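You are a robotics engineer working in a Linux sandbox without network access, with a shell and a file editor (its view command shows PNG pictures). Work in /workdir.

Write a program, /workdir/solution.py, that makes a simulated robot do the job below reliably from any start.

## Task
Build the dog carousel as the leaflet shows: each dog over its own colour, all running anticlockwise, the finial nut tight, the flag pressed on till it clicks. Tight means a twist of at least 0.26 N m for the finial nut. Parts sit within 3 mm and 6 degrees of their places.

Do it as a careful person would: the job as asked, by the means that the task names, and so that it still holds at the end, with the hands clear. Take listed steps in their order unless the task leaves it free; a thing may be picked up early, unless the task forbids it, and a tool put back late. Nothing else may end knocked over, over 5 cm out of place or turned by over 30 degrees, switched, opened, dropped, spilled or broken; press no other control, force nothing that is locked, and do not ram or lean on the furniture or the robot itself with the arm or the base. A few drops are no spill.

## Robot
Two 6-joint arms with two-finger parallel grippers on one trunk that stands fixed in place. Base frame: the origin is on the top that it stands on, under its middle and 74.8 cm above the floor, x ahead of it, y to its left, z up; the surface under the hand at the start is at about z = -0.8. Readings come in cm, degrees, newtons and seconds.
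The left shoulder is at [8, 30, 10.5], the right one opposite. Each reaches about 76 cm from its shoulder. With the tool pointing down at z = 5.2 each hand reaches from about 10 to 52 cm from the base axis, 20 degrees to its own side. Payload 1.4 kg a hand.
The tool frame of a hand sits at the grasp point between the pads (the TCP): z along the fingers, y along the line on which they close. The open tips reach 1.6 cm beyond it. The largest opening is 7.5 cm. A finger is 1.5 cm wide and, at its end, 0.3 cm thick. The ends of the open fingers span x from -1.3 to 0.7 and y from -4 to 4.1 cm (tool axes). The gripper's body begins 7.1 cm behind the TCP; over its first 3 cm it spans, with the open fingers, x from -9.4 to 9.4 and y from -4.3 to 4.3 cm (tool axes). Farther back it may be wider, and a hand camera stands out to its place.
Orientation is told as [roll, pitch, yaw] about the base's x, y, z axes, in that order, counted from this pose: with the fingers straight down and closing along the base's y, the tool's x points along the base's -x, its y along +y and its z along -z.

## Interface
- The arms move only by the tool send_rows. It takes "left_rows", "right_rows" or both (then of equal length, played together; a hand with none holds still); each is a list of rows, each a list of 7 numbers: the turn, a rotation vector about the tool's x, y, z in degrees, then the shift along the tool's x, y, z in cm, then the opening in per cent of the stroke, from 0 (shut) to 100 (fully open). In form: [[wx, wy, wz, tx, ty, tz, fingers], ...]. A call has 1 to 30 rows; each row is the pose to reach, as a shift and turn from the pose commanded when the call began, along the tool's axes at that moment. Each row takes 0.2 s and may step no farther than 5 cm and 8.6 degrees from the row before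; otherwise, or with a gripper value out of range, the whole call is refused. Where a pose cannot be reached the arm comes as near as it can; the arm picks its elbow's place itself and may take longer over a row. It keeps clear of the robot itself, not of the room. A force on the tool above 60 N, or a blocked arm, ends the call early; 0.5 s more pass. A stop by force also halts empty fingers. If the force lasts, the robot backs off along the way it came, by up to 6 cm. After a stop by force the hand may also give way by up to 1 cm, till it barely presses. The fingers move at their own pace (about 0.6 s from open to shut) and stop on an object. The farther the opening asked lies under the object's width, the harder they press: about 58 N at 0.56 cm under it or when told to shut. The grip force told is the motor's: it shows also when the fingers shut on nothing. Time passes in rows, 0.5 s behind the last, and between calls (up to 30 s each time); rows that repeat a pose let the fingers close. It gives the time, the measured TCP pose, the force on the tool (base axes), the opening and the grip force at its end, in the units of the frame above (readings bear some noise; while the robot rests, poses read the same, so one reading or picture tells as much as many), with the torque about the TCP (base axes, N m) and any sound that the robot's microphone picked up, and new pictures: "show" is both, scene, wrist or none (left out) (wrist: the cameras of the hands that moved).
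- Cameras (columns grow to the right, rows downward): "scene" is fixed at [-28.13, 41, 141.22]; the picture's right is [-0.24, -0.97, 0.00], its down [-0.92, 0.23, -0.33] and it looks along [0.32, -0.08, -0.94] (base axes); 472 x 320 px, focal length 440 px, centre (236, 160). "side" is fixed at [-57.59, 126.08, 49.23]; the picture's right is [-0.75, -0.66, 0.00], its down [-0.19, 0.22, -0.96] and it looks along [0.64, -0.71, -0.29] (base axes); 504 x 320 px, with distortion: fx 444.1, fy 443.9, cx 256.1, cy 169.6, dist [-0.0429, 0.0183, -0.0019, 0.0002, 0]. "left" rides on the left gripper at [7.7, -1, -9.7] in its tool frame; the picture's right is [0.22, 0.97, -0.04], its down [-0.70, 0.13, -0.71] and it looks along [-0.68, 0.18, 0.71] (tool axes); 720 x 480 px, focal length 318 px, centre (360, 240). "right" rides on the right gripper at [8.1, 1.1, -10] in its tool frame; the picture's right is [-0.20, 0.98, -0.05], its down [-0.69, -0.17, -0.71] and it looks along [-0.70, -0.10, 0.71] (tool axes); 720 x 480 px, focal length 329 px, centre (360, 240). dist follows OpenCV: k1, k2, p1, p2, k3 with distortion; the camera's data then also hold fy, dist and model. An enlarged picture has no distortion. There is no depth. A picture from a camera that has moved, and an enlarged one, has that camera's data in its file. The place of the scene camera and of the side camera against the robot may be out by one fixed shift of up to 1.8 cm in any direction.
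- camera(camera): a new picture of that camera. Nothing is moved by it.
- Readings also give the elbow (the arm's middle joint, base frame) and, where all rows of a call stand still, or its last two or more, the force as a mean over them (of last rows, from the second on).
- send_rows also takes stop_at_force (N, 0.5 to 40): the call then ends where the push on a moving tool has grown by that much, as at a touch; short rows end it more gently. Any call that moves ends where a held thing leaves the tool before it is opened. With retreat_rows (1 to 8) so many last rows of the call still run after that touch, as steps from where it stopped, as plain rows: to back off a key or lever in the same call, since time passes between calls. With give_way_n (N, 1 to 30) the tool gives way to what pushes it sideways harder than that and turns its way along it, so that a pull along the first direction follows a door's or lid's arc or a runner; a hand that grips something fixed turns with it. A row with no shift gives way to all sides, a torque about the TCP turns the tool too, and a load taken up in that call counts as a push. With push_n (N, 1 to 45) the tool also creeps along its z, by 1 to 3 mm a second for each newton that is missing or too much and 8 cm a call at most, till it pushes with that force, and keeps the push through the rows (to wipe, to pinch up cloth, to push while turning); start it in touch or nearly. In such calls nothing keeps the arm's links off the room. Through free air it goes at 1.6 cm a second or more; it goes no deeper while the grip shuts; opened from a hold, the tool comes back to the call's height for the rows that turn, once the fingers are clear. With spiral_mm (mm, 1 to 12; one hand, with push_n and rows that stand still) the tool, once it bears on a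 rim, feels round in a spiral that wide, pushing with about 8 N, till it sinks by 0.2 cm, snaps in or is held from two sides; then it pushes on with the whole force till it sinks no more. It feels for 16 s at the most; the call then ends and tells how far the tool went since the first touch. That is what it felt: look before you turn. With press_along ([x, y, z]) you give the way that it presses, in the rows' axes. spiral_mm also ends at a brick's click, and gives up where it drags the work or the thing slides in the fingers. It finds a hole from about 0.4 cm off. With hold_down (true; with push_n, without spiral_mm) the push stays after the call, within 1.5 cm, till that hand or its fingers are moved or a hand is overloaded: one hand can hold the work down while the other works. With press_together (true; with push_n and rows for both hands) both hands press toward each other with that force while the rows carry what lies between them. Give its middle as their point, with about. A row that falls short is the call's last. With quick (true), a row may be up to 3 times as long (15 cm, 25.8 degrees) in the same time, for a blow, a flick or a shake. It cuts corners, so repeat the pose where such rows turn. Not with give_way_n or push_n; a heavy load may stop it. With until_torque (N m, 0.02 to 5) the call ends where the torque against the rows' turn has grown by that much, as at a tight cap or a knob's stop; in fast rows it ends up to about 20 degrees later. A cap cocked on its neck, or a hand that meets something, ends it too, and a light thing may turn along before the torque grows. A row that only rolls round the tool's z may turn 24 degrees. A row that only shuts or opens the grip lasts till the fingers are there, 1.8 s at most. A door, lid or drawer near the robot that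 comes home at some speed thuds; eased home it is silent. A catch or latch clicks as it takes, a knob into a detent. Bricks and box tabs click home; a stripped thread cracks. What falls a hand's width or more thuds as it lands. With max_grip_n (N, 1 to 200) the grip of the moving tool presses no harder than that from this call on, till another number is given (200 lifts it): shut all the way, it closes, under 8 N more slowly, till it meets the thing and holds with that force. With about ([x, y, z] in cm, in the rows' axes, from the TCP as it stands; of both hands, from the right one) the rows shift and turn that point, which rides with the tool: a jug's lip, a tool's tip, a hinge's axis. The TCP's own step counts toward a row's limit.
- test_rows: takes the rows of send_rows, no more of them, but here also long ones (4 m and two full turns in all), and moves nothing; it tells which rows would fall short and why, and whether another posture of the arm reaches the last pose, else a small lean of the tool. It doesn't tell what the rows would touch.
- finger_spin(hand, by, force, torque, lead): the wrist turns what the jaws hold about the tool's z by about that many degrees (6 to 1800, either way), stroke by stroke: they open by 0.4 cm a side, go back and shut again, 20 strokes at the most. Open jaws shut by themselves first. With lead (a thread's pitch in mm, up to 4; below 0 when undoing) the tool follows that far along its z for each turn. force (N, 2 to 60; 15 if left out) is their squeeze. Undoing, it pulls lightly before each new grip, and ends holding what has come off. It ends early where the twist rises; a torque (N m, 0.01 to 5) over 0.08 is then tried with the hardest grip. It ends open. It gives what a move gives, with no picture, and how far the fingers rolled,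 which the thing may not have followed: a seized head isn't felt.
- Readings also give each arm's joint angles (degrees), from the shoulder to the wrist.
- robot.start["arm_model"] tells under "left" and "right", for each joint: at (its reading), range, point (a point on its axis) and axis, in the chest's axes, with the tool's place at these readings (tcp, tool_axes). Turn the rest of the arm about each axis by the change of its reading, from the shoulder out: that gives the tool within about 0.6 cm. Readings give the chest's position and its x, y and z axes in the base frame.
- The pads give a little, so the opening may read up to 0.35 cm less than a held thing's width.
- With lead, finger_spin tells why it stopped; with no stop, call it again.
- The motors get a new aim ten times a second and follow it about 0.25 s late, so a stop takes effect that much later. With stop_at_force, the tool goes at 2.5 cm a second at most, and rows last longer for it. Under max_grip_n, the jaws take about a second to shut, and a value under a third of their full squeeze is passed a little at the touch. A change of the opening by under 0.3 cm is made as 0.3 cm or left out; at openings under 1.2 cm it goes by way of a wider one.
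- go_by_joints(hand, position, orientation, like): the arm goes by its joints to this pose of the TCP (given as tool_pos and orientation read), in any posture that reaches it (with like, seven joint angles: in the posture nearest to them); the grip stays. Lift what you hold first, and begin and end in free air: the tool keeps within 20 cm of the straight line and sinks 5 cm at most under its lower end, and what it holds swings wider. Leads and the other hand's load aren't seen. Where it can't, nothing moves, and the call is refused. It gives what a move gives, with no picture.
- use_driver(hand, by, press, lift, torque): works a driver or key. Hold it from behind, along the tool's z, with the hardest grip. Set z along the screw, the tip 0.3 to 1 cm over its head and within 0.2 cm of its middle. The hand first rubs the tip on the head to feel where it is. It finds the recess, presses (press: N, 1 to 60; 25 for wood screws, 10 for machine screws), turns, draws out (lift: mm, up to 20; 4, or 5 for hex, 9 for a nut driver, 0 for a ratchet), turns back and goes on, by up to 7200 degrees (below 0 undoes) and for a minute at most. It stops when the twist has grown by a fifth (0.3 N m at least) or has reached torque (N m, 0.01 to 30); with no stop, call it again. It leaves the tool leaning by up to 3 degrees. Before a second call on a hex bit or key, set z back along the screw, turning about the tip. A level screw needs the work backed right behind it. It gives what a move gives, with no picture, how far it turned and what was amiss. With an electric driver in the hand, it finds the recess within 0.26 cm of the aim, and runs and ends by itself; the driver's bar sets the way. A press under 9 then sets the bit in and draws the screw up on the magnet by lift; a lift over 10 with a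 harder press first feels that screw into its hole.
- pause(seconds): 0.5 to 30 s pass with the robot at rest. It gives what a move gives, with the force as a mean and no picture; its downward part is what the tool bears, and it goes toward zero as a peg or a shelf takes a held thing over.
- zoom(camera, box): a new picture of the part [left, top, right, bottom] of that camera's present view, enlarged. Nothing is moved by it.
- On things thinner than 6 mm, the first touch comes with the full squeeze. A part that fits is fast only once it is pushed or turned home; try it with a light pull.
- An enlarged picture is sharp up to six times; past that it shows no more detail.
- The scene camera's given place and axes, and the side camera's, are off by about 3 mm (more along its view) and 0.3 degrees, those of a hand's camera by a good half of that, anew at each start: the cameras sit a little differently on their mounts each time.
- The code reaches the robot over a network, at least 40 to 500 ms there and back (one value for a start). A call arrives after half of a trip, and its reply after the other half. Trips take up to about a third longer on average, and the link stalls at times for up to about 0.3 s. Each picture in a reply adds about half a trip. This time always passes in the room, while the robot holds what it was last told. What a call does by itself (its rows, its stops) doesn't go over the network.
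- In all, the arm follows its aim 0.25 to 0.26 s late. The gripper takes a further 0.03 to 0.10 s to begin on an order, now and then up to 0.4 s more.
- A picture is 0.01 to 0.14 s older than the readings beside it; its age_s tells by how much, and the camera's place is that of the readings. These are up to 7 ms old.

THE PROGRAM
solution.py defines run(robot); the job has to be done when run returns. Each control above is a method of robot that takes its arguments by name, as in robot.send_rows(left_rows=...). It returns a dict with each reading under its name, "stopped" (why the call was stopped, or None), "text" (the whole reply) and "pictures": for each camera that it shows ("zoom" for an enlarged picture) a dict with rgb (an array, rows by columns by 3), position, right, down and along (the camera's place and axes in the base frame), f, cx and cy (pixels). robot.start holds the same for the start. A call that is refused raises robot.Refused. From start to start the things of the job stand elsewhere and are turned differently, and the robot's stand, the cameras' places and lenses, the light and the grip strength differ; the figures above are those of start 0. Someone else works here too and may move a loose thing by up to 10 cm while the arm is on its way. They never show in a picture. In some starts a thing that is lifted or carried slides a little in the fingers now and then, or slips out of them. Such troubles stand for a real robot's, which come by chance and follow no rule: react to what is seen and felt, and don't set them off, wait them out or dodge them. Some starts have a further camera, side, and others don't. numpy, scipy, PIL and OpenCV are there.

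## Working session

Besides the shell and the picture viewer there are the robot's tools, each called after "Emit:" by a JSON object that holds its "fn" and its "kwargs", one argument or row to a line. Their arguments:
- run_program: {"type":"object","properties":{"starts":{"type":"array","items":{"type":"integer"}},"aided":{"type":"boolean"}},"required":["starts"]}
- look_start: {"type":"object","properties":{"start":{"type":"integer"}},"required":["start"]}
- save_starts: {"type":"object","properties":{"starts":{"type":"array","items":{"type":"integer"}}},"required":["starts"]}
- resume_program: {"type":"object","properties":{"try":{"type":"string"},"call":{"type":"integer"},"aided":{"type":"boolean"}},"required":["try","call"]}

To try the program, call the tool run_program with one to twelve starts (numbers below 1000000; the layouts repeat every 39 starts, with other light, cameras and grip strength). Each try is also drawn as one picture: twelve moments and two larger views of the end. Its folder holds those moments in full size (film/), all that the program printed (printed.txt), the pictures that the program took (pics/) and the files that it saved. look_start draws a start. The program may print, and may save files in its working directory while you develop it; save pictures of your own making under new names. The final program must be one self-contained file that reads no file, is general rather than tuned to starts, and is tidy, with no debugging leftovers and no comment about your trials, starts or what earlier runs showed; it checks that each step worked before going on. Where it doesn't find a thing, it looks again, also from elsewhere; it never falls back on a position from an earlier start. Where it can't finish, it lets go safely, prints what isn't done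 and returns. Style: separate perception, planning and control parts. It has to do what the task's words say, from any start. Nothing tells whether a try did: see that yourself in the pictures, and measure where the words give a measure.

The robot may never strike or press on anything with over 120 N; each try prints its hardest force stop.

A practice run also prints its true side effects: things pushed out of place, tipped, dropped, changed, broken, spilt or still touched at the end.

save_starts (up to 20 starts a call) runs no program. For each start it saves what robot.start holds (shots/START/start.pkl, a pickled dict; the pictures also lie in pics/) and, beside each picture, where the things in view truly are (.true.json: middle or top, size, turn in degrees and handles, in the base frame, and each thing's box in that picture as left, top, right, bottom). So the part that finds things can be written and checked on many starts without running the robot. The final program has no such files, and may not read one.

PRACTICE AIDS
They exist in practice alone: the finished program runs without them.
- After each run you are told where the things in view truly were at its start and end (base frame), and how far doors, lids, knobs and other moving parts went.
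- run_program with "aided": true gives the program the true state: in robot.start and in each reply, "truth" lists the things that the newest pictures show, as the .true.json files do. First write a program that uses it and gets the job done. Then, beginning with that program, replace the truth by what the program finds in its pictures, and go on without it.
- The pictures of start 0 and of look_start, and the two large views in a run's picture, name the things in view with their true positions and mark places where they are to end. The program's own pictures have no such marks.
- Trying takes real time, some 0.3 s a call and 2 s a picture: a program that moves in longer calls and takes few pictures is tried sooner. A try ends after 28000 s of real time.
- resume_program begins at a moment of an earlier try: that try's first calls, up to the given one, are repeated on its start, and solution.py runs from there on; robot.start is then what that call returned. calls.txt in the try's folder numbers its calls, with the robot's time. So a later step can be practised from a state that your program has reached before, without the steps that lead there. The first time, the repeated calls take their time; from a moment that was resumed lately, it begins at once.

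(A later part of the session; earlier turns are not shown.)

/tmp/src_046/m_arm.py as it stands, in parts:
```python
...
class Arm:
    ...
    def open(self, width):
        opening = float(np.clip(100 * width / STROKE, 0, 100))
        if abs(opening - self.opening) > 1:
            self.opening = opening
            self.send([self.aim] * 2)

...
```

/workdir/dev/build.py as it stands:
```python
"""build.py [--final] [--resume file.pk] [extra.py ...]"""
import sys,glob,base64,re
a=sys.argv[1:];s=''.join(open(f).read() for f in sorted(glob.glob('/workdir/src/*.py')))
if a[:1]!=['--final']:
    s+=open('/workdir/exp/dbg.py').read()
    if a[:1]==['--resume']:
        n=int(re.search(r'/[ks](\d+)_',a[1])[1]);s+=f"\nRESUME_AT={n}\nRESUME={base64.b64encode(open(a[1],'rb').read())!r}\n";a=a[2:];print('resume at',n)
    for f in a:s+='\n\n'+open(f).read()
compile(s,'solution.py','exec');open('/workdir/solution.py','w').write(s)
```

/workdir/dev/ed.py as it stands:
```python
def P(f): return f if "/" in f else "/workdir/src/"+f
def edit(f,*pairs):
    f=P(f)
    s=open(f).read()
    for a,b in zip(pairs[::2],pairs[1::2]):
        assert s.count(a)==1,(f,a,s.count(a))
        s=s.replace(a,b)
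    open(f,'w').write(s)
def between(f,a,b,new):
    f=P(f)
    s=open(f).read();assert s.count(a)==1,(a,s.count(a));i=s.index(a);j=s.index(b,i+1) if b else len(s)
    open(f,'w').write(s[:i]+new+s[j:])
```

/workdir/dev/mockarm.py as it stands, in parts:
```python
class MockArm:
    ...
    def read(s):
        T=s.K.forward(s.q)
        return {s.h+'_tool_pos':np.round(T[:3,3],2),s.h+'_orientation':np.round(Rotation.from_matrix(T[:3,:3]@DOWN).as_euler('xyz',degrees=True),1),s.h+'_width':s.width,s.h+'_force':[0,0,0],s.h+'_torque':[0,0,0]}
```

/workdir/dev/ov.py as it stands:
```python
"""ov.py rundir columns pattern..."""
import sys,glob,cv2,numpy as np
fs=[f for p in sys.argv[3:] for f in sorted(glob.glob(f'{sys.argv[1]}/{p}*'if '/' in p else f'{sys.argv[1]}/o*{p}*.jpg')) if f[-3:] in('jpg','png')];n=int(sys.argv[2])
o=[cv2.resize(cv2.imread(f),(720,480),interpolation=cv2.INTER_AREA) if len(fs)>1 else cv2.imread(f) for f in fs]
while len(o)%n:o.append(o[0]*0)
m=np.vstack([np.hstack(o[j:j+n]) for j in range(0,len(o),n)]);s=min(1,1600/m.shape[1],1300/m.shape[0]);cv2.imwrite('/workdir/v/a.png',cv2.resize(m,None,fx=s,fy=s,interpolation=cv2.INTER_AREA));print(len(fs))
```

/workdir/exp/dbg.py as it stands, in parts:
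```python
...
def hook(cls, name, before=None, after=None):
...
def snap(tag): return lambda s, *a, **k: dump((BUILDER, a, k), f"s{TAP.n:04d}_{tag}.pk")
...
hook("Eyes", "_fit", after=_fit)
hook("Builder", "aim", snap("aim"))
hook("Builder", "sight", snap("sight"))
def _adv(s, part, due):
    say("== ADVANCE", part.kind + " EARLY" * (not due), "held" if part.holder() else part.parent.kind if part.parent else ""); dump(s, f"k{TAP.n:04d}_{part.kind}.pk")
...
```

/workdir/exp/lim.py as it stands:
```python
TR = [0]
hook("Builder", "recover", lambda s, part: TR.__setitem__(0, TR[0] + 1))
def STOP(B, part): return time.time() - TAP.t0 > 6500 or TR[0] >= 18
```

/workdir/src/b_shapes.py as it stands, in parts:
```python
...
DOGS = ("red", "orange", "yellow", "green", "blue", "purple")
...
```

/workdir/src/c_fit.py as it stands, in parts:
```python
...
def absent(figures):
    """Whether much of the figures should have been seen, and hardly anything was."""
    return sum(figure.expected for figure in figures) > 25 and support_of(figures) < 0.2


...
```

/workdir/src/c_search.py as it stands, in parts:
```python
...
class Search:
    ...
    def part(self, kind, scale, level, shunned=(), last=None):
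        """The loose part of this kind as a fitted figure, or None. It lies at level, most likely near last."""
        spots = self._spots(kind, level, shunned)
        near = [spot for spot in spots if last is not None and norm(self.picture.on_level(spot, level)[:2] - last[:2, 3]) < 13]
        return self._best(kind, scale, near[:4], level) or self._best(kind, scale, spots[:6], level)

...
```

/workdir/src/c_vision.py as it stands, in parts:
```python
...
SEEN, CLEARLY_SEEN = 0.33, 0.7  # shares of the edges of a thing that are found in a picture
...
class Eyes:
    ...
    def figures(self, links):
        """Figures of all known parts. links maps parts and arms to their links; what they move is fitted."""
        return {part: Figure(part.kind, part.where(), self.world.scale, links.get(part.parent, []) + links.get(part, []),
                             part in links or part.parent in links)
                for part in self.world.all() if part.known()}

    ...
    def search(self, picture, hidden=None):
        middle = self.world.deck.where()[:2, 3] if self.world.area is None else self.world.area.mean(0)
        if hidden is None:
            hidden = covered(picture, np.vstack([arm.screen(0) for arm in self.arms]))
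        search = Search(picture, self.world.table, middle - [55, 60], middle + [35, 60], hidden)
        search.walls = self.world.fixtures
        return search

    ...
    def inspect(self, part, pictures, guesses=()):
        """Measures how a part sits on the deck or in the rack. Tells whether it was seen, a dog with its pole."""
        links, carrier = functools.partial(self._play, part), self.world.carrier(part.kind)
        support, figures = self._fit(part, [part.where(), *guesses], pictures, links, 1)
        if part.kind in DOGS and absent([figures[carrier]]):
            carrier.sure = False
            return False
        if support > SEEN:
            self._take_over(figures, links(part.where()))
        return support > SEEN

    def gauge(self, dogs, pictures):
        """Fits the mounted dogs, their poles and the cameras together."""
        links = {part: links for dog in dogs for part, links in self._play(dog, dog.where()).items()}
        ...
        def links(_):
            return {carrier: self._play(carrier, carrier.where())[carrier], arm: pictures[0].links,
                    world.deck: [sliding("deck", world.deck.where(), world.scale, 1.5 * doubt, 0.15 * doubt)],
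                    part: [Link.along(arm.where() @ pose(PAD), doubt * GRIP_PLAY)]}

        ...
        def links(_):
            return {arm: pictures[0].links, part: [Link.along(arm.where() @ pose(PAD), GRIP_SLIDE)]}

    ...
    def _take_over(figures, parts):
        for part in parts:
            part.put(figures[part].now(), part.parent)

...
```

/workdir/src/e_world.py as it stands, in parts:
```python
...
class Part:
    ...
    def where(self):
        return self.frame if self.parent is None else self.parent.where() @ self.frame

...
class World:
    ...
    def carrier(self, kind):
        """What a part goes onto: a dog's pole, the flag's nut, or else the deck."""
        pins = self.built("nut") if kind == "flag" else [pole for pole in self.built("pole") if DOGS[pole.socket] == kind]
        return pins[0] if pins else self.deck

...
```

```bash
cd /workdir && dev/lg runs/048_start103 '.' 170 | grep -B5 -A2 TROUBLE | cut -c1-190; python3 - <<'E'
import re,glob,numpy as np
S=[];D=[];R=0
for f in glob.glob('/workdir/runs/048_*/log.txt'):
    t=open(f).read()
    S+=[(int(a)/max(int(b),8),int(b)) for a,b in re.findall(r'inspect .* pole (\d+)/(\d+)',t)]
    for m in re.finditer(r'plan (red|orange|yellow|green|blue|purple) .*drop([\d.]+) c[\d.]+ (\w*)',t):
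        if m[3]=='RELAY':R+=1
        elif not m[3]:D.append(float(m[2]))
S=np.array(S);print(len(S),np.sort(S[S[:,1]>25,0])[:10].round(2),R,np.sort(D)[-12:])
E
python3 dev/build.py exp/lim.py; rm -rf runs/043_* runs/047_* runs/046_*/o*.jpg; du -sh runs
```

```text
118 lower 10 calls, short -.09 F[2. 3.3 2.5]
119 > send_rows heard: thud
122 register deck .80 n706 g1 p1 d[. . . . . .] hand[.03 .02 -.45]
122 _refit deck .80 n761 g1 p2 d[. . . . -.04 .] hand[-.01 .09 .22]
122 inspect foot .27 n113 g1 p2 d[-. -.01 . -. -. .02] seat[104.92 .02]
122 !! TROUBLE the foot is not seen in its place
122 == ADVANCE foot deck
126 _refit deck .96 n362 g1 p1 d[. . .28 -.12 .24 .] hand[.03 -.06 .08]
--
306 == ADVANCE pole rack
306 plan pole [18.75 68.52 .92]y92t5.7 left w0.7 lean10 q[-68. 28. 76. 67. 99. 5.] drop0.0 c0.3 
306 out [-. . 1.5] [.54 1.5]
311 _refit rack .50 n256 g1 p1 d[. . .63 -.13 -.09 .] hand[.03 .02 .03]
311 inspect pole .76 n120 g1 p1 d[-7.52 .78 -. -.05 .04 .16]
311 !! TROUBLE the left arm is at the end of its reach
311 == ADVANCE pole rack
311 plan pole [15.13 64.69 .96]y93 left w0.7 lean4 q[-78. 19. 88. 70. 96. 55.] drop0.0 c0.4 
208 [0.18 0.18 0.2  0.2  0.26 0.38 0.46 0.5  0.54 0.56] 19 [2.7 2.8 2.8 2.8 2.8 2.8 2.8 3.3 3.3 3.4 3.5 3.5]
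19G	runs
```

```bash
cd /workdir && python3 - <<'E'
import re,glob
for f in sorted(glob.glob('/workdir/runs/048_*/log.txt')):
    for l in open(f):
        m=re.search(r'^\[(\d+) .*inspect (\w+ [\d.]+ n\d+ g\d+ p\d).* pole (\d+)/(\d+)',l)
        if m and int(m[4])>25 and int(m[3])/int(m[4])<.4:print(f[-16:-8],*m.groups())
E
du -sh runs/* | sort -h | tail -3; du -ch runs/048_start70/*.pk | tail -1; du -sh runs/048_start70/pics; python3 dev/ov.py runs/048_start103 2 0122_ins
```

```text
start103 929 purple 0.75 n87 g1 p2 53 203
start103 948 purple 0.82 n161 g3 p3 55 307
start103 948 purple 0.82 n161 g17 p3 55 307
start103 986 purple 0.85 n133 g3 p3 44 222
start103 986 purple 0.85 n133 g17 p3 44 222
start103 1602 green 0.75 n102 g3 p3 13 34
2.3G	runs/048_start69
2.4G	runs/048_start63
2.4G	runs/048_start72
2.1G	total
140M	runs/048_start70/pics
2
```

```bash
cd /workdir && rm -f runs/048_*/s*.pk; python3 dev/ov.py runs/048_start103 3 0929_ins_purple 0986_ins_purple; dev/lg runs/048_start103 'inspect pole|audit|ADVANCE|LOSE' 120 | awk '$1>925 && $1<1060'
```

```text
5
929 == ADVANCE purple deck
929 == ADVANCE trim
948 audit red -.7 orange .5 yellow .1 green .2 blue -4.8 purple .2
986 audit red -.9 orange .6 yellow -.2 green .3 blue .1 purple .1
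986 == ADVANCE ceiling 
989 inspect pole .66 n112 g1 p1 d[2.38 -.87 -. -. -.01 -.11] seat[-89.89 .09]
1059 == ADVANCE ceiling deck
1059 == ADVANCE roof 
```

View /workdir/v/a.png

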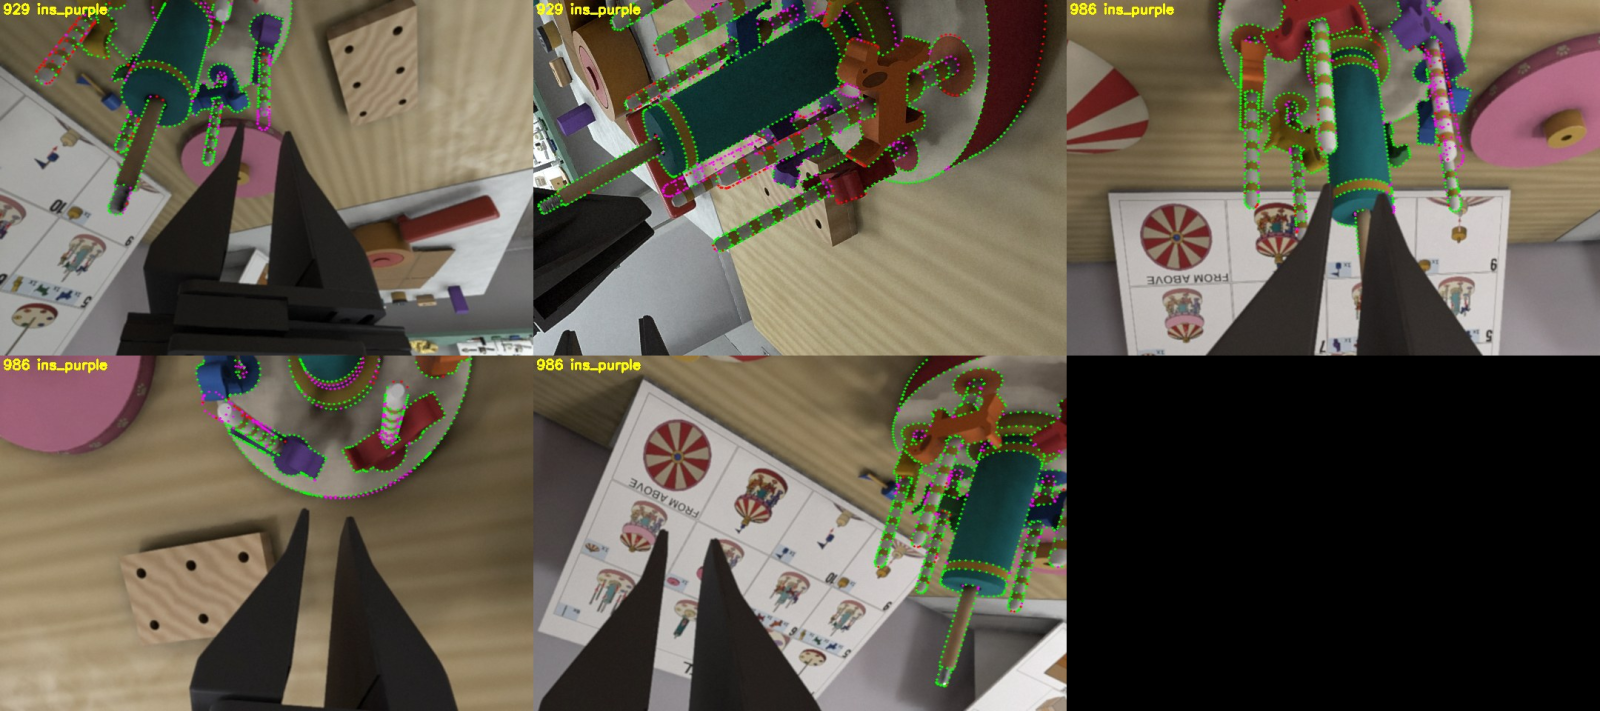

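```bash
cd /workdir && python3 - <<'E'
exec(open('dev/ed.py').read())
edit('c_vision.py','''        if part.kind in DOGS and absent([figures[carrier]]):
            carrier.sure = False
            return False
        if support > SEEN:
            self._take_over(figures, links(part.where()))
''','''        if support > SEEN:
            self._take_over(figures, links(part.where()))
        if part.kind in DOGS and absent([figures[carrier]]) and not self.inspect(carrier, pictures):
            carrier.sure = False
            return False
''')
edit('/workdir/exp/dbg.py','''hook("Builder", "aim", snap("aim"))
hook("Builder", "sight", snap("sight"))
''','')
E
python3 dev/build.py exp/lim.py; rm -f runs/048_*/k*.pk; du -sh runs
```

```text
2.2G	runs
```

Emit:
{"fn": "run_program", "kwargs": {
  "starts": [117,79,197,122,84,88,128,91,94,107]
}}

```text
start 117: the program ran to its end; ended at 2785 s after 1636 calls; force stops 0; side effects: none; picture: runs/050_start117/film.png
truly, at the start (base frame, cm): carousel deck middle [39.6, 40.5, 8.5], turned -150.0 degrees; column foot middle [20.2, 19.9, -0.3], turned -13.0 degrees; carousel column middle [4.9, 50.2, 3.8], turned -80.0 degrees; carousel ceiling middle [41.4, 16.4, 0.8], turned 115.0 degrees; striped carousel roof middle [37.2, 64.5, 1.6], turned -91.0 degrees; carousel pole middle [22.2, 62.0, 5.4], turned 103.0 degrees; red card dog middle [17.3, 32.1, 0.7], turned 112.0 degrees; carousel pole middle [21.2, 58.5, 5.4], turned 50.0 degrees; orange card dog middle [7.2, 45.3, 0.7], turned -101.0 degrees; carousel pole middle [20.2, 55.0, 5.4], turned -60.0 degrees; yellow card dog middle [21.7, 38.2, 0.7], turned -113.0 degrees; carousel pole middle [25.7, 61.0, 5.4], turned -168.0 degrees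; green card dog middle [27.0, 19.1, 0.7], turned -7.0 degrees; carousel pole middle [24.7, 57.5, 5.4], turned -171.0 degrees; blue card dog middle [34.4, 29.9, 0.7], turned -5.0 degrees; carousel pole middle [23.7, 54.0, 5.4], turned 144.0 degrees
truly, at the end (base frame, cm): carousel deck middle [39.7, 40.1, 8.5], turned 110.0 degrees; column foot middle [39.7, 40.1, 1.8], turned -99.0 degrees; carousel column middle [39.7, 40.1, 6.9], turned 53.0 degrees; carousel ceiling middle [39.7, 40.1, 11.9], turned 45.0 degrees; striped carousel roof middle [39.7, 40.1, 14.3], turned 140.0 degrees; carousel pole middle [44.1, 36.8, 5.5], turned -23.0 degrees; red card dog middle [44.6, 42.4, 4.3], turned 113.0 degrees; carousel pole middle [44.7, 42.2, 5.5], turned -32.0 degrees; orange card dog middle [40.2, 45.6, 4.3], turned 168.0 degrees; carousel pole middle [40.4, 45.6, 5.5], turned -25.0 degrees; yellow card dog middle [35.3, 43.2, 4.3], turned -129.0 degrees; carousel pole middle [39.1, 34.7, 5.5], turned 49.0 degrees; green card dog middle [34.7, 37.8, 4.3], turned -69.0 degrees; carousel pole middle [34.7, 37.9, 5.5], turned 46.0 degrees; blue card dog middle [39.2, 34.7, 4.3], turned -7.0 degrees; carousel pole middle [35.3, 43.4, 5.5], turned -14.0 degrees
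The carousel is built.
calls 1636 wall 4972 cpu 573 MB 426

start 79: the program ran to its end; ended at 2847 s after 1693 calls; force stops 0; side effects: none; picture: runs/050_start79/film.png
truly, at the start (base frame, cm): carousel deck middle [32.3, 48.5, 9.0], turned -98.0 degrees; column foot middle [10.2, 64.8, 0.3], turned 146.0 degrees; carousel column middle [26.4, 74.4, 4.4], turned 21.0 degrees; carousel ceiling middle [38.0, 67.9, 1.3], turned -95.0 degrees; striped carousel roof middle [37.8, 27.1, 2.1], turned -123.0 degrees; carousel pole middle [16.7, 68.9, 5.9], turned 147.0 degrees; red card dog middle [20.1, 32.5, 1.2], turned 167.0 degrees; carousel pole middle [16.3, 65.4, 5.9], turned -154.0 degrees; orange card dog middle [4.8, 51.7, 1.2], turned 130.0 degrees; carousel pole middle [16.0, 61.8, 5.9], turned -107.0 degrees; yellow card dog middle [19.4, 41.5, 1.2], turned 102.0 degrees; carousel pole middle [20.3, 68.6, 5.9], turned -31.0 degrees; green card dog middle [13.0, 14.6, 1.2], turned -133.0 degrees; carousel pole middle [19.9, 65.0, 5.9], turned -45.0 degrees; blue card dog middle [14.3, 52.4, 1.2], turned 106.0 degrees; carousel pole middle [19.6, 61.4, 5.9], turned 123.0 degrees
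truly, at the end (base frame, cm): carousel deck middle [32.4, 48.6, 9.0], turned -95.0 degrees; column foot middle [32.3, 48.5, 2.4], turned 141.0 degrees; carousel column middle [32.4, 48.6, 7.4], turned -12.0 degrees; carousel ceiling middle [32.4, 48.5, 12.3], turned -85.0 degrees; striped carousel roof middle [32.4, 48.6, 14.7], turned -83.0 degrees; carousel pole middle [34.8, 43.8, 6.0], turned 59.0 degrees; red card dog middle [27.0, 48.6, 4.8], turned -95.0 degrees; carousel pole middle [29.5, 43.9, 6.0], turned 177.0 degrees; orange card dog middle [29.7, 43.9, 4.8], turned -35.0 degrees; carousel pole middle [35.4, 53.0, 6.0], turned -133.0 degrees; yellow card dog middle [34.9, 43.9, 4.8], turned 28.0 degrees; carousel pole middle [29.8, 53.3, 6.0], turned 0.0 degrees; green card dog middle [37.8, 48.5, 4.8], turned 87.0 degrees; carousel pole middle [27.0, 48.7, 6.0], turned 151.0 degrees; blue card dog middle [35.3, 53.1, 4.8], turned 145.0 degrees; carousel pole middle [37.8, 48.4, 6.0], turned 64.0 degrees
The carousel is built.
calls 1693 wall 5207 cpu 559 MB 434

start 197: the program ran to its end; ended at 2690 s after 1562 calls; force stops 0; side effects: none; picture: runs/050_start197/film.png
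truly, at the start (base frame, cm): carousel deck middle [31.5, 4.7, 8.7], turned 96.0 degrees; column foot middle [9.4, 10.2, -0.4], turned 53.0 degrees; carousel column middle [21.4, 38.2, 3.9], turned -102.0 degrees; carousel ceiling middle [32.6, -16.2, 0.7], turned -75.0 degrees; striped carousel roof middle [42.6, 25.2, 1.6], turned -79.0 degrees; carousel pole middle [22.1, 21.7, 5.5], turned 140.0 degrees; red card dog middle [19.7, -5.4, 0.6], turned 1.0 degrees; carousel pole middle [21.5, 18.0, 5.5], turned -18.0 degrees; orange card dog middle [29.2, 24.9, 0.6], turned 129.0 degrees; carousel pole middle [20.8, 14.3, 5.5], turned -163.0 degrees; yellow card dog middle [13.5, 4.4, 0.6], turned 61.0 degrees; carousel pole middle [25.8, 21.1, 5.5], turned -177.0 degrees; green card dog middle [46.1, -6.5, 0.6], turned 165.0 degrees; carousel pole middle [25.2, 17.4, 5.5], turned -66.0 degrees; blue card dog middle [20.4, -16.0, 0.6], turned 107.0 degrees; carousel pole middle [24.5, 13.7, 5.5], turned 118.0 degrees
truly, at the end (base frame, cm): carousel deck middle [31.7, 4.4, 8.7], turned 97.0 degrees; column foot middle [31.7, 4.4, 1.8], turned -15.0 degrees; carousel column middle [31.7, 4.4, 7.0], turned 103.0 degrees; carousel ceiling middle [31.7, 4.4, 12.2], turned -53.0 degrees; striped carousel roof middle [31.7, 4.4, 14.6], turned -117.0 degrees; carousel pole middle [28.2, 8.9, 5.6], turned -142.0 degrees; red card dog middle [37.3, 5.5, 4.3], turned 98.0 degrees; carousel pole middle [26.2, 3.4, 5.6], turned -61.0 degrees; orange card dog middle [33.5, 9.8, 4.3], turned 156.0 degrees; carousel pole middle [37.3, 5.4, 5.6], turned -145.0 degrees; yellow card dog middle [28.1, 8.8, 4.3], turned -142.0 degrees; carousel pole middle [33.6, 9.7, 5.6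], turned -131.0 degrees; green card dog middle [26.2, 3.3, 4.3], turned -84.0 degrees; carousel pole middle [29.8, -0.9, 5.6], turned -81.0 degrees; blue card dog middle [29.9, -1.0, 4.3], turned -23.0 degrees; carousel pole middle [35.3, 0.1, 5.6], turned 121.0 degrees
The carousel is built.
calls 1562 wall 4802 cpu 508 MB 426

start 122: the program ran to its end; ended at 2643 s after 1717 calls; force stops 0; side effects: none; picture: runs/050_start122/film.png
truly, at the start (base frame, cm): carousel deck middle [32.9, 3.6, 8.5], turned -109.0 degrees; column foot middle [5.6, 15.7, -0.2], turned 30.0 degrees; carousel column middle [30.8, 18.4, 3.9], turned -37.0 degrees; carousel ceiling middle [44.2, 19.5, 0.9], turned -86.0 degrees; striped carousel roof middle [38.4, -12.9, 1.7], turned -111.0 degrees; carousel pole middle [25.8, 29.1, 5.4], turned -142.0 degrees; red card dog middle [33.1, -22.2, 0.8], turned 173.0 degrees; carousel pole middle [23.8, 26.0, 5.4], turned -146.0 degrees; orange card dog middle [9.2, -11.5, 0.8], turned -69.0 degrees; carousel pole middle [21.8, 23.0, 5.4], turned -17.0 degrees; yellow card dog middle [22.7, 11.9, 0.8], turned 148.0 degrees; carousel pole middle [28.8, 27.1, 5.4], turned -169.0 degrees; green card dog middle [41.8, -4.1, 0.8], turned -50.0 degrees; carousel pole middle [26.9, 24.1, 5.4], turned 100.0 degrees; blue card dog middle [21.3, 2.7, 0.8], turned 62.0 degrees; carousel pole middle [24.9, 21.0, 5.4], turned -143.0 degrees
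truly, at the end (base frame, cm): carousel deck middle [33.1, 4.1, 8.5], turned -140.0 degrees; column foot middle [33.1, 4.1, 1.9], turned 26.0 degrees; carousel column middle [33.1, 4.1, 6.9], turned -87.0 degrees; carousel ceiling middle [33.1, 4.1, 11.9], turned -150.0 degrees; striped carousel roof middle [33.1, 4.0, 14.2], turned -176.0 degrees; carousel pole middle [31.5, -1.1, 5.5], turned 111.0 degrees; red card dog middle [29.3, 8.0, 4.3], turned -139.0 degrees; carousel pole middle [34.8, 9.3, 5.5], turned -150.0 degrees; orange card dog middle [27.9, 2.8, 4.3], turned -78.0 degrees; carousel pole middle [29.5, 8.0, 5.5], turned -169.0 degrees; yellow card dog middle [31.7, -1.1, 4.3], turned -19.0 degrees; carousel pole middle [36.8, 0.1, 5.5], turned 147.0 degrees; green card dog middle [36.9, 0.2, 4.3], turned 40.0 degrees; carousel pole middle [38.4, 5.2, 5.5], turned 52.0 degrees; blue card dog middle [38.4, 5.4, 4.3], turned 100.0 degrees; carousel pole middle [27.8, 2.9, 5.5], turned 111.0 degrees
The carousel is built.
calls 1717 wall 4485 cpu 640 MB 524

start 84: the program ran to its end; ended at 2427 s after 1586 calls; force stops 0; side effects: none; picture: runs/050_start84/film.png
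truly, at the start (base frame, cm): carousel deck middle [31.4, 7.9, 8.8], turned 33.0 degrees; column foot middle [8.4, 10.5, -0.3], turned 79.0 degrees; carousel column middle [17.5, 14.5, 4.0], turned 129.0 degrees; carousel ceiling middle [39.1, 28.1, 0.8], turned -6.0 degrees; striped carousel roof middle [39.5, -13.6, 1.6], turned -97.0 degrees; carousel pole middle [21.3, 31.9, 5.5], turned -168.0 degrees; red card dog middle [15.6, 0.8, 0.6], turned -131.0 degrees; carousel pole middle [22.3, 28.2, 5.5], turned 143.0 degrees; orange card dog middle [44.8, -2.5, 0.6], turned -157.0 degrees; carousel pole middle [23.2, 24.5, 5.5], turned -134.0 degrees; yellow card dog middle [25.6, -10.2, 0.6], turned -170.0 degrees; carousel pole middle [25.0, 32.8, 5.5], turned -40.0 degrees; green card dog middle [29.9, 19.4, 0.6], turned 69.0 degrees; carousel pole middle [25.9, 29.2, 5.5], turned -41.0 degrees; blue card dog middle [11.5, -10.1, 0.6], turned 134.0 degrees; carousel pole middle [26.9, 25.5, 5.5], turned 137.0 degrees
truly, at the end (base frame, cm): carousel deck middle [30.5, 7.3, 8.8], turned 4.0 degrees; column foot middle [30.5, 7.3, 1.8], turned -22.0 degrees; carousel column middle [30.5, 7.2, 7.1], turned 88.0 degrees; carousel ceiling middle [30.5, 7.2, 12.3], turned -78.0 degrees; striped carousel roof middle [30.5, 7.2, 14.8], turned -122.0 degrees; carousel pole middle [29.9, 13.0, 5.7], turned -119.0 degrees; red card dog middle [31.3, 1.6, 4.4], turned 4.0 degrees; carousel pole middle [25.2, 9.5, 5.7], turned 73.0 degrees; orange card dog middle [35.7, 5.2, 4.4], turned 66.0 degrees; carousel pole middle [35.7, 5.1, 5.7], turned -143.0 degrees; yellow card dog middle [35.0, 10.8, 4.4], turned 124.0 degrees; carousel pole middle [35.1, 10.7,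 5.7], turned -66.0 degrees; green card dog middle [29.8, 13.0, 4.4], turned -174.0 degrees; carousel pole middle [25.9, 3.8, 5.7], turned -100.0 degrees; blue card dog middle [25.2, 9.4, 4.4], turned -117.0 degrees; carousel pole middle [31.2, 1.6, 5.7], turned 80.0 degrees
The carousel is built.
calls 1586 wall 4415 cpu 630 MB 426

start 88: the program ran to its end; ended at 2616 s after 1639 calls; force stops 0; side effects: none; picture: runs/050_start88/film.png
truly, at the start (base frame, cm): carousel deck middle [32.4, 7.0, 8.2], turned 168.0 degrees; column foot middle [20.2, 2.9, -0.3], turned 36.0 degrees; carousel column middle [23.1, 29.8, 3.7], turned -150.0 degrees; carousel ceiling middle [44.9, 27.5, 0.7], turned -105.0 degrees; striped carousel roof middle [44.1, -15.4, 1.5], turned -98.0 degrees; carousel pole middle [30.4, 24.2, 5.2], turned 72.0 degrees; red card dog middle [27.5, -18.7, 0.6], turned 94.0 degrees; carousel pole middle [31.9, 21.0, 5.2], turned 15.0 degrees; orange card dog middle [31.3, -5.6, 0.6], turned 5.0 degrees; carousel pole middle [33.4, 17.8, 5.2], turned 27.0 degrees; yellow card dog middle [17.1, -7.3, 0.6], turned -73.0 degrees; carousel pole middle [33.6, 25.7, 5.2], turned 12.0 degrees; green card dog middle [10.7, -4.3, 0.6], turned 88.0 degrees; carousel pole middle [35.1, 22.5, 5.2], turned 20.0 degrees; blue card dog middle [30.4, -10.2, 0.6], turned 101.0 degrees; carousel pole middle [36.6, 19.3, 5.2], turned 79.0 degrees
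truly, at the end (base frame, cm): carousel deck middle [32.0, 7.4, 8.2], turned 170.0 degrees; column foot middle [32.0, 7.5, 1.7], turned 56.0 degrees; carousel column middle [32.0, 7.5, 6.7], turned -100.0 degrees; carousel ceiling middle [32.0, 7.5, 11.5], turned -145.0 degrees; striped carousel roof middle [32.0, 7.5, 13.8], turned -62.0 degrees; carousel pole middle [27.9, 10.8, 5.3], turned 53.0 degrees; red card dog middle [32.8, 12.7, 4.1], turned 171.0 degrees; carousel pole middle [27.1, 5.4, 5.3], turned -66.0 degrees; orange card dog middle [27.8, 10.7, 4.1], turned -128.0 degrees; carousel pole middle [36.8, 9.4, 5.3], turned 39.0 degrees; yellow card dog middle [27.2, 5.3, 4.1], turned -70.0 degrees; carousel pole middle [32.9, 12.7, 5.3], turned 34.0 degrees; green card dog middle [31.5, 2.2, 4.1], turned -7.0 degrees; carousel pole middle [31.4, 2.2, 5.3], turned -15.0 degrees; blue card dog middle [36.3, 4.4, 4.1], turned 49.0 degrees; carousel pole middle [36.3, 4.2, 5.3], turned 58.0 degrees
Trying again: the left arm was stopped: held up
The carousel is built.
calls 1639 wall 4800 cpu 628 MB 437

start 128: the program ran to its end; ended at 2760 s after 1516 calls; force stops 0; side effects: none; picture: runs/050_start128/film.png
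truly, at the start (base frame, cm): carousel deck middle [30.2, 6.2, 8.7], turned -72.0 degrees; column foot middle [30.6, -7.5, 0.2], turned -102.0 degrees; carousel column middle [41.7, 7.0, 4.2], turned 145.0 degrees; carousel ceiling middle [40.1, 27.5, 1.2], turned -98.0 degrees; striped carousel roof middle [44.7, -12.7, 2.0], turned -80.0 degrees; carousel pole middle [12.4, 16.6, 5.7], turned 31.0 degrees; red card dog middle [23.3, -12.4, 1.1], turned 140.0 degrees; carousel pole middle [12.4, 13.1, 5.7], turned 89.0 degrees; orange card dog middle [24.0, 21.6, 1.1], turned 61.0 degrees; carousel pole middle [12.4, 9.5, 5.7], turned 119.0 degrees; yellow card dog middle [18.9, -4.3, 1.1], turned -1.0 degrees; carousel pole middle [16.0, 16.7, 5.7], turned -92.0 degrees; green card dog middle [45.2, 11.9, 1.1], turned 30.0 degrees; carousel pole middle [16.0, 13.1, 5.7], turned -20.0 degrees; blue card dog middle [25.4, -21.8, 1.1], turned -56.0 degrees; carousel pole middle [16.0, 9.6, 5.7], turned -73.0 degrees
truly, at the end (base frame, cm): carousel deck middle [30.0, 6.4, 8.7], turned -72.0 degrees; column foot middle [30.0, 6.4, 2.2], turned -82.0 degrees; carousel column middle [30.0, 6.4, 7.2], turned 133.0 degrees; carousel ceiling middle [30.0, 6.4, 12.0], turned -141.0 degrees; striped carousel roof middle [30.0, 6.4, 14.3], turned -46.0 degrees; carousel pole middle [26.3, 10.1, 5.8], turned 33.0 degrees; red card dog middle [25.1, 4.3, 4.6], turned -72.0 degrees; carousel pole middle [25.1, 4.5, 5.8], turned 62.0 degrees; orange card dog middle [29.3, 1.1, 4.6], turned -14.0 degrees; carousel pole middle [29.2, 1.1, 5.8], turned 137.0 degrees; yellow card dog middle [34.3, 3.1, 4.6], turned 48.0 degrees; carousel pole middle [31.1, 11.6, 5.8],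 turned -29.0 degrees; green card dog middle [35.0, 8.4, 4.6], turned 107.0 degrees; carousel pole middle [35.0, 8.3, 5.8], turned 0.0 degrees; blue card dog middle [31.0, 11.6, 4.6], turned 168.0 degrees; carousel pole middle [34.2, 3.0, 5.8], turned -55.0 degrees
The carousel is built.
calls 1516 wall 4746 cpu 619 MB 423

start 91: the program ran to its end; ended at 3093 s after 1565 calls; force stops 0; side effects: none; picture: runs/050_start91/film.png
truly, at the start (base frame, cm): carousel deck middle [37.5, 47.5, 9.1], turned -93.0 degrees; column foot middle [27.9, 26.9, -0.1], turned -148.0 degrees; carousel column middle [19.2, 81.0, 4.2], turned 129.0 degrees; carousel ceiling middle [38.4, 68.7, 1.0], turned 62.0 degrees; striped carousel roof middle [43.7, 30.3, 1.9], turned -85.0 degrees; carousel pole middle [22.2, 65.4, 5.8], turned 28.0 degrees; red card dog middle [21.0, 26.3, 0.9], turned -22.0 degrees; carousel pole middle [21.4, 61.6, 5.8], turned -168.0 degrees; orange card dog middle [18.4, 20.4, 0.9], turned -124.0 degrees; carousel pole middle [20.7, 57.9, 5.8], turned 145.0 degrees; yellow card dog middle [50.1, 50.4, 0.9], turned -37.0 degrees; carousel pole middle [25.9, 64.7, 5.8], turned -150.0 degrees; green card dog middle [12.4, 63.4, 0.9], turned -158.0 degrees; carousel pole middle [25.2, 60.9, 5.8], turned 131.0 degrees; blue card dog middle [47.8, 44.3, 0.9], turned -120.0 degrees; carousel pole middle [24.5, 57.2, 5.8], turned -46.0 degrees
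truly, at the end (base frame, cm): carousel deck middle [37.4, 47.5, 9.1], turned -92.0 degrees; column foot middle [37.4, 47.4, 2.1], turned -180.0 degrees; carousel column middle [37.3, 47.4, 7.4], turned 78.0 degrees; carousel ceiling middle [37.4, 47.4, 12.7], turned 45.0 degrees; striped carousel roof middle [37.3, 47.4, 15.1], turned -56.0 degrees; carousel pole middle [34.4, 52.4, 5.9], turned 33.0 degrees; red card dog middle [31.6, 47.2, 4.7], turned -95.0 degrees; carousel pole middle [34.6, 42.4, 5.9], turned -25.0 degrees; orange card dog middle [34.7, 42.3, 4.7], turned -34.0 degrees; carousel pole middle [40.1, 52.5, 5.9], turned 124.0 degrees; yellow card dog middle [40.3, 42.5, 4.7], turned 29.0 degrees; carousel pole middle [40.1, 42.4, 5.9], turned 114.0 degrees; green card dog middle [43.0, 47.7, 4.7], turned 90.0 degrees; carousel pole middle [31.6, 47.3, 5.9], turned -178.0 degrees; blue card dog middle [40.0, 52.5, 4.7], turned 147.0 degrees; carousel pole middle [43.1, 47.6, 5.9], turned -96.0 degrees
The carousel is built.
calls 1565 wall 4995 cpu 618 MB 423

start 94: the program ran to its end; ended at 2298 s after 1606 calls; force stops 0; side effects: none; picture: runs/050_start94/film.png
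truly, at the start (base frame, cm): carousel deck middle [41.2, 20.8, 8.6], turned -98.0 degrees; column foot middle [41.9, 44.8, -0.2], turned 142.0 degrees; carousel column middle [36.7, 36.5, 3.9], turned 98.0 degrees; carousel ceiling middle [53.6, 41.0, 0.9], turned -120.0 degrees; striped carousel roof middle [43.0, -0.6, 1.7], turned -101.0 degrees; carousel pole middle [27.3, 42.5, 5.5], turned 75.0 degrees; red card dog middle [31.1, 0.0, 0.8], turned 59.0 degrees; carousel pole middle [25.8, 39.3, 5.5], turned -20.0 degrees; orange card dog middle [26.8, 29.9, 0.8], turned 2.0 degrees; carousel pole middle [24.2, 36.0, 5.5], turned 101.0 degrees; yellow card dog middle [16.3, 40.3, 0.8], turned -53.0 degrees; carousel pole middle [30.6, 41.0, 5.5], turned -141.0 degrees; green card dog middle [53.3, 24.9, 0.8], turned 96.0 degrees; carousel pole middle [29.1, 37.7, 5.5], turned -105.0 degrees; blue card dog middle [31.8, 9.1, 0.8], turned -100.0 degrees; carousel pole middle [27.5, 34.4, 5.5], turned 78.0 degrees
truly, at the end (base frame, cm): carousel deck middle [41.2, 20.7, 8.6], turned -95.0 degrees; column foot middle [41.2, 20.7, 1.9], turned 151.0 degrees; carousel column middle [41.1, 20.8, 7.0], turned 33.0 degrees; carousel ceiling middle [41.1, 20.8, 12.0], turned -155.0 degrees; striped carousel roof middle [41.1, 20.8, 14.3], turned -76.0 degrees; carousel pole middle [43.7, 15.9, 5.6], turned 4.0 degrees; red card dog middle [35.8, 20.9, 4.4], turned -95.0 degrees; carousel pole middle [38.8, 25.7, 5.6], turned 1.0 degrees; orange card dog middle [38.3, 16.0, 4.4], turned -36.0 degrees; carousel pole middle [35.8, 21.0, 5.6], turned -44.0 degrees; yellow card dog middle [43.8, 16.0, 4.4], turned 24.0 degrees; carousel pole middle [46.5, 20.5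, 5.6], turned -167.0 degrees; green card dog middle [46.5, 20.6, 4.4], turned 86.0 degrees; carousel pole middle [44.1, 25.3, 5.6], turned -84.0 degrees; blue card dog middle [44.0, 25.4, 4.4], turned 146.0 degrees; carousel pole middle [38.2, 16.1, 5.6], turned -9.0 degrees
The carousel is built.
calls 1606 wall 4014 cpu 472 MB 424

start 107: the program ran to its end; ended at 2267 s after 1525 calls; force stops 0; side effects: none; picture: runs/050_start107/film.png
truly, at the start (base frame, cm): carousel deck middle [46.6, 19.5, 8.3], turned -107.0 degrees; column foot middle [16.4, 36.4, -0.1], turned -107.0 degrees; carousel column middle [16.1, 49.8, 3.8], turned -60.0 degrees; carousel ceiling middle [49.6, 36.4, 0.9], turned -11.0 degrees; striped carousel roof middle [42.9, -0.2, 1.7], turned 147.0 degrees; carousel pole middle [35.6, 45.7, 5.3], turned 152.0 degrees; red card dog middle [34.7, 32.6, 0.8], turned -51.0 degrees; carousel pole middle [33.7, 42.8, 5.3], turned 143.0 degrees; orange card dog middle [7.6, 15.3, 0.8], turned 0.0 degrees; carousel pole middle [31.8, 39.9, 5.3], turned -20.0 degrees; yellow card dog middle [25.4, 37.8, 0.8], turned -116.0 degrees; carousel pole middle [38.6, 43.8, 5.3], turned -160.0 degrees; green card dog middle [32.1, 11.8, 0.8], turned 8.0 degrees; carousel pole middle [36.6, 40.9, 5.3], turned 178.0 degrees; blue card dog middle [14.3, -5.0, 0.8], turned 86.0 degrees; carousel pole middle [34.7, 37.9, 5.3], turned 101.0 degrees
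truly, at the end (base frame, cm): carousel deck middle [46.6, 20.0, 8.3], turned -115.0 degrees; column foot middle [46.6, 20.1, 1.9], turned -104.0 degrees; carousel column middle [46.6, 20.0, 6.8], turned 138.0 degrees; carousel ceiling middle [46.6, 20.0, 11.6], turned -37.0 degrees; striped carousel roof middle [46.6, 20.1, 13.9], turned 167.0 degrees; carousel pole middle [50.9, 23.1, 5.4], turned 132.0 degrees; red card dog middle [41.7, 22.1, 4.3], turned -115.0 degrees; carousel pole middle [45.9, 25.3, 5.4], turned -163.0 degrees; orange card dog middle [42.6, 16.8, 4.3], turned -54.0 degrees; carousel pole middle [41.8, 22.3, 5.4], turned -148.0 degrees; yellow card dog middle [47.4, 14.8, 4.3], turned 4.0 degrees; carousel pole middle [51.5, 18.0, 5.4], turned 134.0 degrees; green card dog middle [51.6, 18.2, 4.3], turned 65.0 degrees; carousel pole middle [47.3, 14.9, 5.4], turned 22.0 degrees; blue card dog middle [50.8, 23.2, 4.3], turned 125.0 degrees; carousel pole middle [42.4, 16.9, 5.4], turned -24.0 degrees
The carousel is built.
calls 1525 wall 4193 cpu 531 MB 425
```

```bash
cd /workdir && for d in runs/050_*; do echo "$d | $(dev/lg $d 'audit' 120 | tail -1) | snap $(grep -c 'heard: snap' $d/log.txt) thud $(grep -c 'heard: thud' $d/log.txt) other $(grep 'heard' $d/log.txt | grep -vc 'snap\|thud') | Tz $(dev/lg $d '.' 200 | awk '/ADVANCE nut deck/{f=1} /ADVANCE flag/{if(f)exit} f' | grep press | sed -E 's/.*T\[[^ ]+ [^ ]+ ([^]]+)\].*/\1/' | sort -g | tail -3 | xargs)"; done; dev/lg runs/050_start88 '.' 190 | grep -B6 -A4 TROUBLE
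```

```text
runs/050_start107 | 1521 audit red -.2 orange 1.4 yellow -.9 green -.2 blue .1 purple .2 | snap 1 thud 1 other 0 | Tz .5 .54 .59
runs/050_start117 | 1632 audit red 1.9 orange -2.2 yellow .5 green .5 blue 2.4 purple 2.7 | snap 1 thud 0 other 0 | Tz .59 .6 .65
runs/050_start122 | 1712 audit red 1.0 orange 2.5 yellow 1.0 green .2 blue 1.0 purple -1.8 | snap 1 thud 1 other 0 | Tz .44 .48 .5
runs/050_start128 | 1512 audit red -.8 orange -1.8 yellow -.6 green -.7 blue -.3 purple -2.4 | snap 1 thud 1 other 0 | Tz .45 .47 .49
runs/050_start197 | 1557 audit red .3 orange -1.9 yellow .4 green -1.2 blue -.1 purple .7 | snap 1 thud 1 other 0 | Tz .42 .46 .52
runs/050_start79 | 1689 audit red -.8 orange -.3 yellow 3.1 green 1.0 blue -.1 purple 2.3 | snap 1 thud 0 other 0 | Tz .46 .48 .55
runs/050_start84 | 1581 audit red .3 orange 1.6 yellow -.1 green 2.1 blue -.7 purple .8 | snap 1 thud 1 other 0 | Tz .4 .42 .43
runs/050_start88 | 1634 audit red .5 orange 1.7 yellow -.3 green 2.5 blue -1.6 purple .4 | snap 1 thud 1 other 0 | Tz .42 .47 .47
runs/050_start91 | 1561 audit red -3.0 orange -1.9 yellow 1.4 green 1.1 blue -.7 purple .1 | snap 1 thud 1 other 0 | Tz .43 .47 .51
runs/050_start94 | 1602 audit red -.1 orange -1.1 yellow -.8 green 1.1 blue 1.1 purple 1.4 | snap 1 thud 1 other 0 | Tz .55 .56 .64
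1542 inspect green .78 n77 g3 p3 d[.18 .09 .18 . . .] seat[2.56 -.02] pole 76/105
1542 inspect blue .74 n65 g3 p3 d[.4 -.04 .11 -.01 .01 .] seat[-1.42 -.04] pole 36/52
1542 inspect purple .79 n113 g3 p3 d[-.28 -.28 1.06 .03 .03 .01] seat[.43 -.] pole 95/132
1542 audit red .8 orange 1.7 yellow -.4 green 2.7 blue -1.4 purple .1
1542 == ADVANCE flag 
1542 plan flag [7.37 15.62 1.17]y91t90.0 right w1.5 lean14 q[75. 47. 67. 71. 74. 80.] drop0.0 c3.5 
1544 !! TROUBLE the left arm was stopped: held up
1544 == ADVANCE flag 
1544 plan flag [7.37 15.62 1.17]y91t90.0 left w1.5 lean2 q[68. -19. 147. 52. 89. 69.] drop0.0 c3.9 
1548 _refit flag .92 n76 g1 p1 d[. -. -.87 -.13 -.05 .] hand[.03 .02 .06]
1551 _refit flag .98 n83 g1 p1 d[-. . -.06 .01 -.04 .] hand[-. .01 .07]
```

```bash
cd /workdir && cat src/m_arm.py
```

```text
# ======================================================================================
# Control: one arm
# ======================================================================================

class Trouble(Exception):
    """A step did not work out; it may be tried afresh."""


class Arm:
    """Moves one soft arm. Each joint trails its aim by its play, which is made up for here."""

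    PLAY = np.array([0.16, 0.53, 0.5, 0.5, 0.45, 0.36])
    HELD_UP = 6.0  # a joint that trails by more than this is not free
    WRIST_FRICTION = 0.08  # N m in the reading of a twist about the vertical

    def __init__(self, robot, name):
        self.robot, self.name = robot, name
        self.nominal, self.kinematics = (Kinematics(robot.start["arm_model"][name]) for _ in range(2))
        self._read(robot.start)
        self._restart(self.reading)
        self.opening, self.clicked = 100.0, False
        camera = robot.start["pictures"][name]
        self.lens = inverse(self.reading) @ Picture.told(camera)
        self.field = np.array([camera["cx"], camera["cy"]]) / camera["f"]
        self.body = Body(self.kinematics, self.lens[:3, 3])

    def where(self):
        """The tool's true pose, as far as the arm is calibrated."""
        return self.kinematics.forward(self.joints)

    def eye(self):
        return place(self.where(), self.lens[:3, 3])

    def spheres(self, margin=0.0):
        return self.body.balls(self.joints, self.width, margin)

    def screen(self, margin=0.2):
        """Spheres for all of the arm that may stand in a camera's way."""
        return np.vstack([self.spheres(), self.body.root(self.joints)]) + [0, 0, 0, margin]

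    def follow(self, waypoints, pace=1.0):
        """Moves through joint waypoints, by at most pace (cm) a row. Tells why it was stopped, if so."""
        aims, begin, at = [], self.joints, self.joints
        for joints in self._paced([at, *waypoints], pace):
            step = np.where(np.abs(joints - at) > 0.05, joints - at, 0.0)
            self.lag = self.lag + np.where(step, 0.7, 0.3) * (np.sign(step) * self.PLAY - self.lag)
            self.wander = self.wander * math.exp(-np.abs(step).max() / 2)
            at = at + step
            aims.append(at + self.lag + self.sag + self.wander)
        self.goal = at
        stopped = self.send(self._tools(aims))
        if not stopped:
            trail, went = aims[-1] - self.joints - self.sag, self.joints - begin
            if np.abs(trail + self.sag).max() > self.HELD_UP:
                self._let_up()
                return "held up"
            self.lag = np.where(went * np.sign(self.lag) > 0.12, np.sign(self.lag) * self.PLAY,
                                np.clip(trail - self.wander, -self.PLAY, self.PLAY))
            self.sag, self.wander = self.sag + 0.2 * (trail - self.lag), 0.8 * (trail - self.lag)
            self.goal = self.joints
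        return stopped

    def line(self, tool, pace=1.0):
        """Moves the tool straight to a pose."""
        start = self.kinematics.forward(self.goal)
        distance, angle = gap(start, tool)
        count = int(max(distance, angle / 3)) + 1
        joints, margin = self.kinematics.solve([blend(start, tool, (k + 1) / count) for k in range(count)])
        if margin.min() < -0.9:
            raise Trouble(f"the {self.name} arm is at the end of its reach")
        return self.follow(joints, pace)

    def settle(self, tool, tolerance=0.06, point=(0, 0, 0), pace=1.0, tries=6):
        """Moves straight to a pose and corrects until a point that rides on the tool is there."""
        for _ in range(tries):
            if self.line(tool, pace):
                raise Trouble(f"the {self.name} arm was stopped")
            if norm(place(self.where(), point) - place(tool, point)) < tolerance:
                break

    def lower(self, tool, step=0.12, give=0.5):
        """Creeps down to a pose, till it is there or held up. Tells by how much it stays short."""
        sag, wander, free = self.sag, self.wander, self._pressing()
        softness = max(1.0, self._below(self.nominal.lead(self.joints, PAD, -UP)[0]) / 0.3)
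        step, give = step * softness, give * softness
        for _ in range(int(3 * (self.where()[2, 3] - tool[2, 3]) / step) + 8):
            left = self.where()[2, 3] - tool[2, 3]
            if left < 0.05 or self._pressing() - free > give or self.line(shifted(tool, max(left - step, 0) * UP), 0.5):
                break
        short = self.where()[2, 3] - tool[2, 3]
        if self._pressing() - free > 0.25:
            self.sag, self.wander = sag, 0 * wander
            self.follow([self.joints])
        return short

    def _pressing(self):
        """How far the aim lies below the tool, beyond the joints' play."""
        return self._below(self.sag + self.wander)

    def _below(self, lead):
        return self.reading[2, 3] - self.nominal.forward(self.joints + lead)[2, 3]

    def press(self, tools, forces, way=-UP, **options):
        """Leads the tool through poses, one a row, while its pads press with the given forces."""
        joints = self.kinematics.solve(tools)[0]
        lag = np.clip(np.diff(joints, axis=0, prepend=[self.goal]) / 0.1, -1, 1) * self.PLAY
        aims = joints + self.sag + lag + self.kinematics.lead(joints, PAD, np.reshape(forces, (-1, 1)) * way)
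        self.goal = joints[-1]
        return self.send(self._tools(aims), **options)

    def ease(self, force, way=-UP):
        """Takes back the force with which the tool presses."""
        forces = np.linspace(force, 0, int(force / 5) + 2)[1:]
        self.press([self.where()] * len(forces), forces, way)

    def twist(self):
        """The torque with which the held thing resists a clockwise turn."""
        return self.torque[2] - self.WRIST_FRICTION

    def open(self, width):
        opening = float(np.clip(100 * width / STROKE, 0, 100))
        if abs(opening - self.opening) > 1:
            self.opening = opening
            self.send([self.aim] * 2)

    def shut(self, force):
        self.opening = 0.0
        self.send([self.aim] * 4, max_grip_n=force)

    def holds(self, width):
        return -0.5 < self.width - width < 0.3

    def send(self, aims, **options):
        """Sends commanded poses as rows. Tells why the arm fell short of them, or None."""
        steps = [self.aim]
        for aim in aims:
            distance, angle = gap(steps[-1], aim)
            count, last = int(max(distance / 4.9, angle / 8.4)) + 1, steps[-1]
            steps += [blend(last, aim, (k + 1) / count) for k in range(count)]
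        for first in range(1, len(steps), 30):
            moves = inverse(self.aim) @ np.array(steps[first:first + 30])
            rows = [[*turn_vector(m[:3, :3]).tolist(), *m[:3, 3].tolist(), self.opening] for m in moves]
            try:
                reply = self.robot.send_rows(**{self.name + "_rows": rows}, **options)
            except self.robot.Refused as refusal:
                raise Trouble(f"the {self.name} arm refused a move: {refusal}") from refusal
            self.clicked |= bool(re.search(r"heard.*(click|snap)", reply["text"]))
            self.aim = steps[first + len(rows) - 1]
            self._read(reply)
            if reply["stopped"]:
                self._restart(self.reading)
                return reply["stopped"]
            if "out of reach" in reply["text"]:
                self._let_up()
                return "out of reach"
        return None

    def _let_up(self):
        """Makes the present pose the commanded one."""
        place_now = {"position": self.reply[self.name + "_tool_pos"], "like": np.insert(self.joints, 2, 0.0).tolist(),
                     "orientation": self.reply[self.name + "_orientation"]}
        with contextlib.suppress(self.robot.Refused):
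            reply, self.aim = self.robot.go_by_joints(hand=self.name, **place_now), self.reading
            self._read(reply)
        self._restart(self.aim)

    def _tools(self, aims):
        return self.nominal.chain(np.clip(aims, *(self.nominal.limits + [0.3, -0.3]).T))[0]

    def _paced(self, waypoints, pace):
        """One set of joint angles for each row, slower towards both ends."""
        dense = np.vstack([np.linspace(a, b, int(np.abs(b - a).max() / 2) + 2) for a, b in zip(waypoints, waypoints[1:])])
        tools = self.nominal.chain(dense)[0]
        shift, swing = (np.sqrt((np.diff(part, axis=0) ** 2).sum((1, 2))) for part in (tools[:, :3, 3:], tools[:, :3, :3]))
        run = np.concatenate([[0], np.cumsum(np.maximum(shift, 20 * swing) + 1e-9)])
        marks = [0.0]
        while marks[-1] < run[-1]:
            marks.append(marks[-1] + min(pace, 0.8 + marks[-1], 0.4 + 0.45 * (run[-1] - marks[-1])))
        return np.stack([np.interp(marks[1:], run, column) for column in dense.T], 1)

    def _read(self, reply):
        rotation = Rotation.from_euler("xyz", reply[self.name + "_orientation"], degrees=True).as_matrix()
        self.reading = pose(reply[self.name + "_tool_pos"], rotation @ POINTING_DOWN)
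        self.joints = self.nominal.joints(self.reading)
        self.width, self.reply = float(reply[self.name + "_width"]), reply
        self.force, self.torque = (np.array(reply[self.name + key], float) for key in ("_force", "_torque"))

    def _restart(self, aim):
        self.aim, self.goal = aim, self.joints
        self.lag, self.sag, self.wander = np.zeros((3, 6))
```

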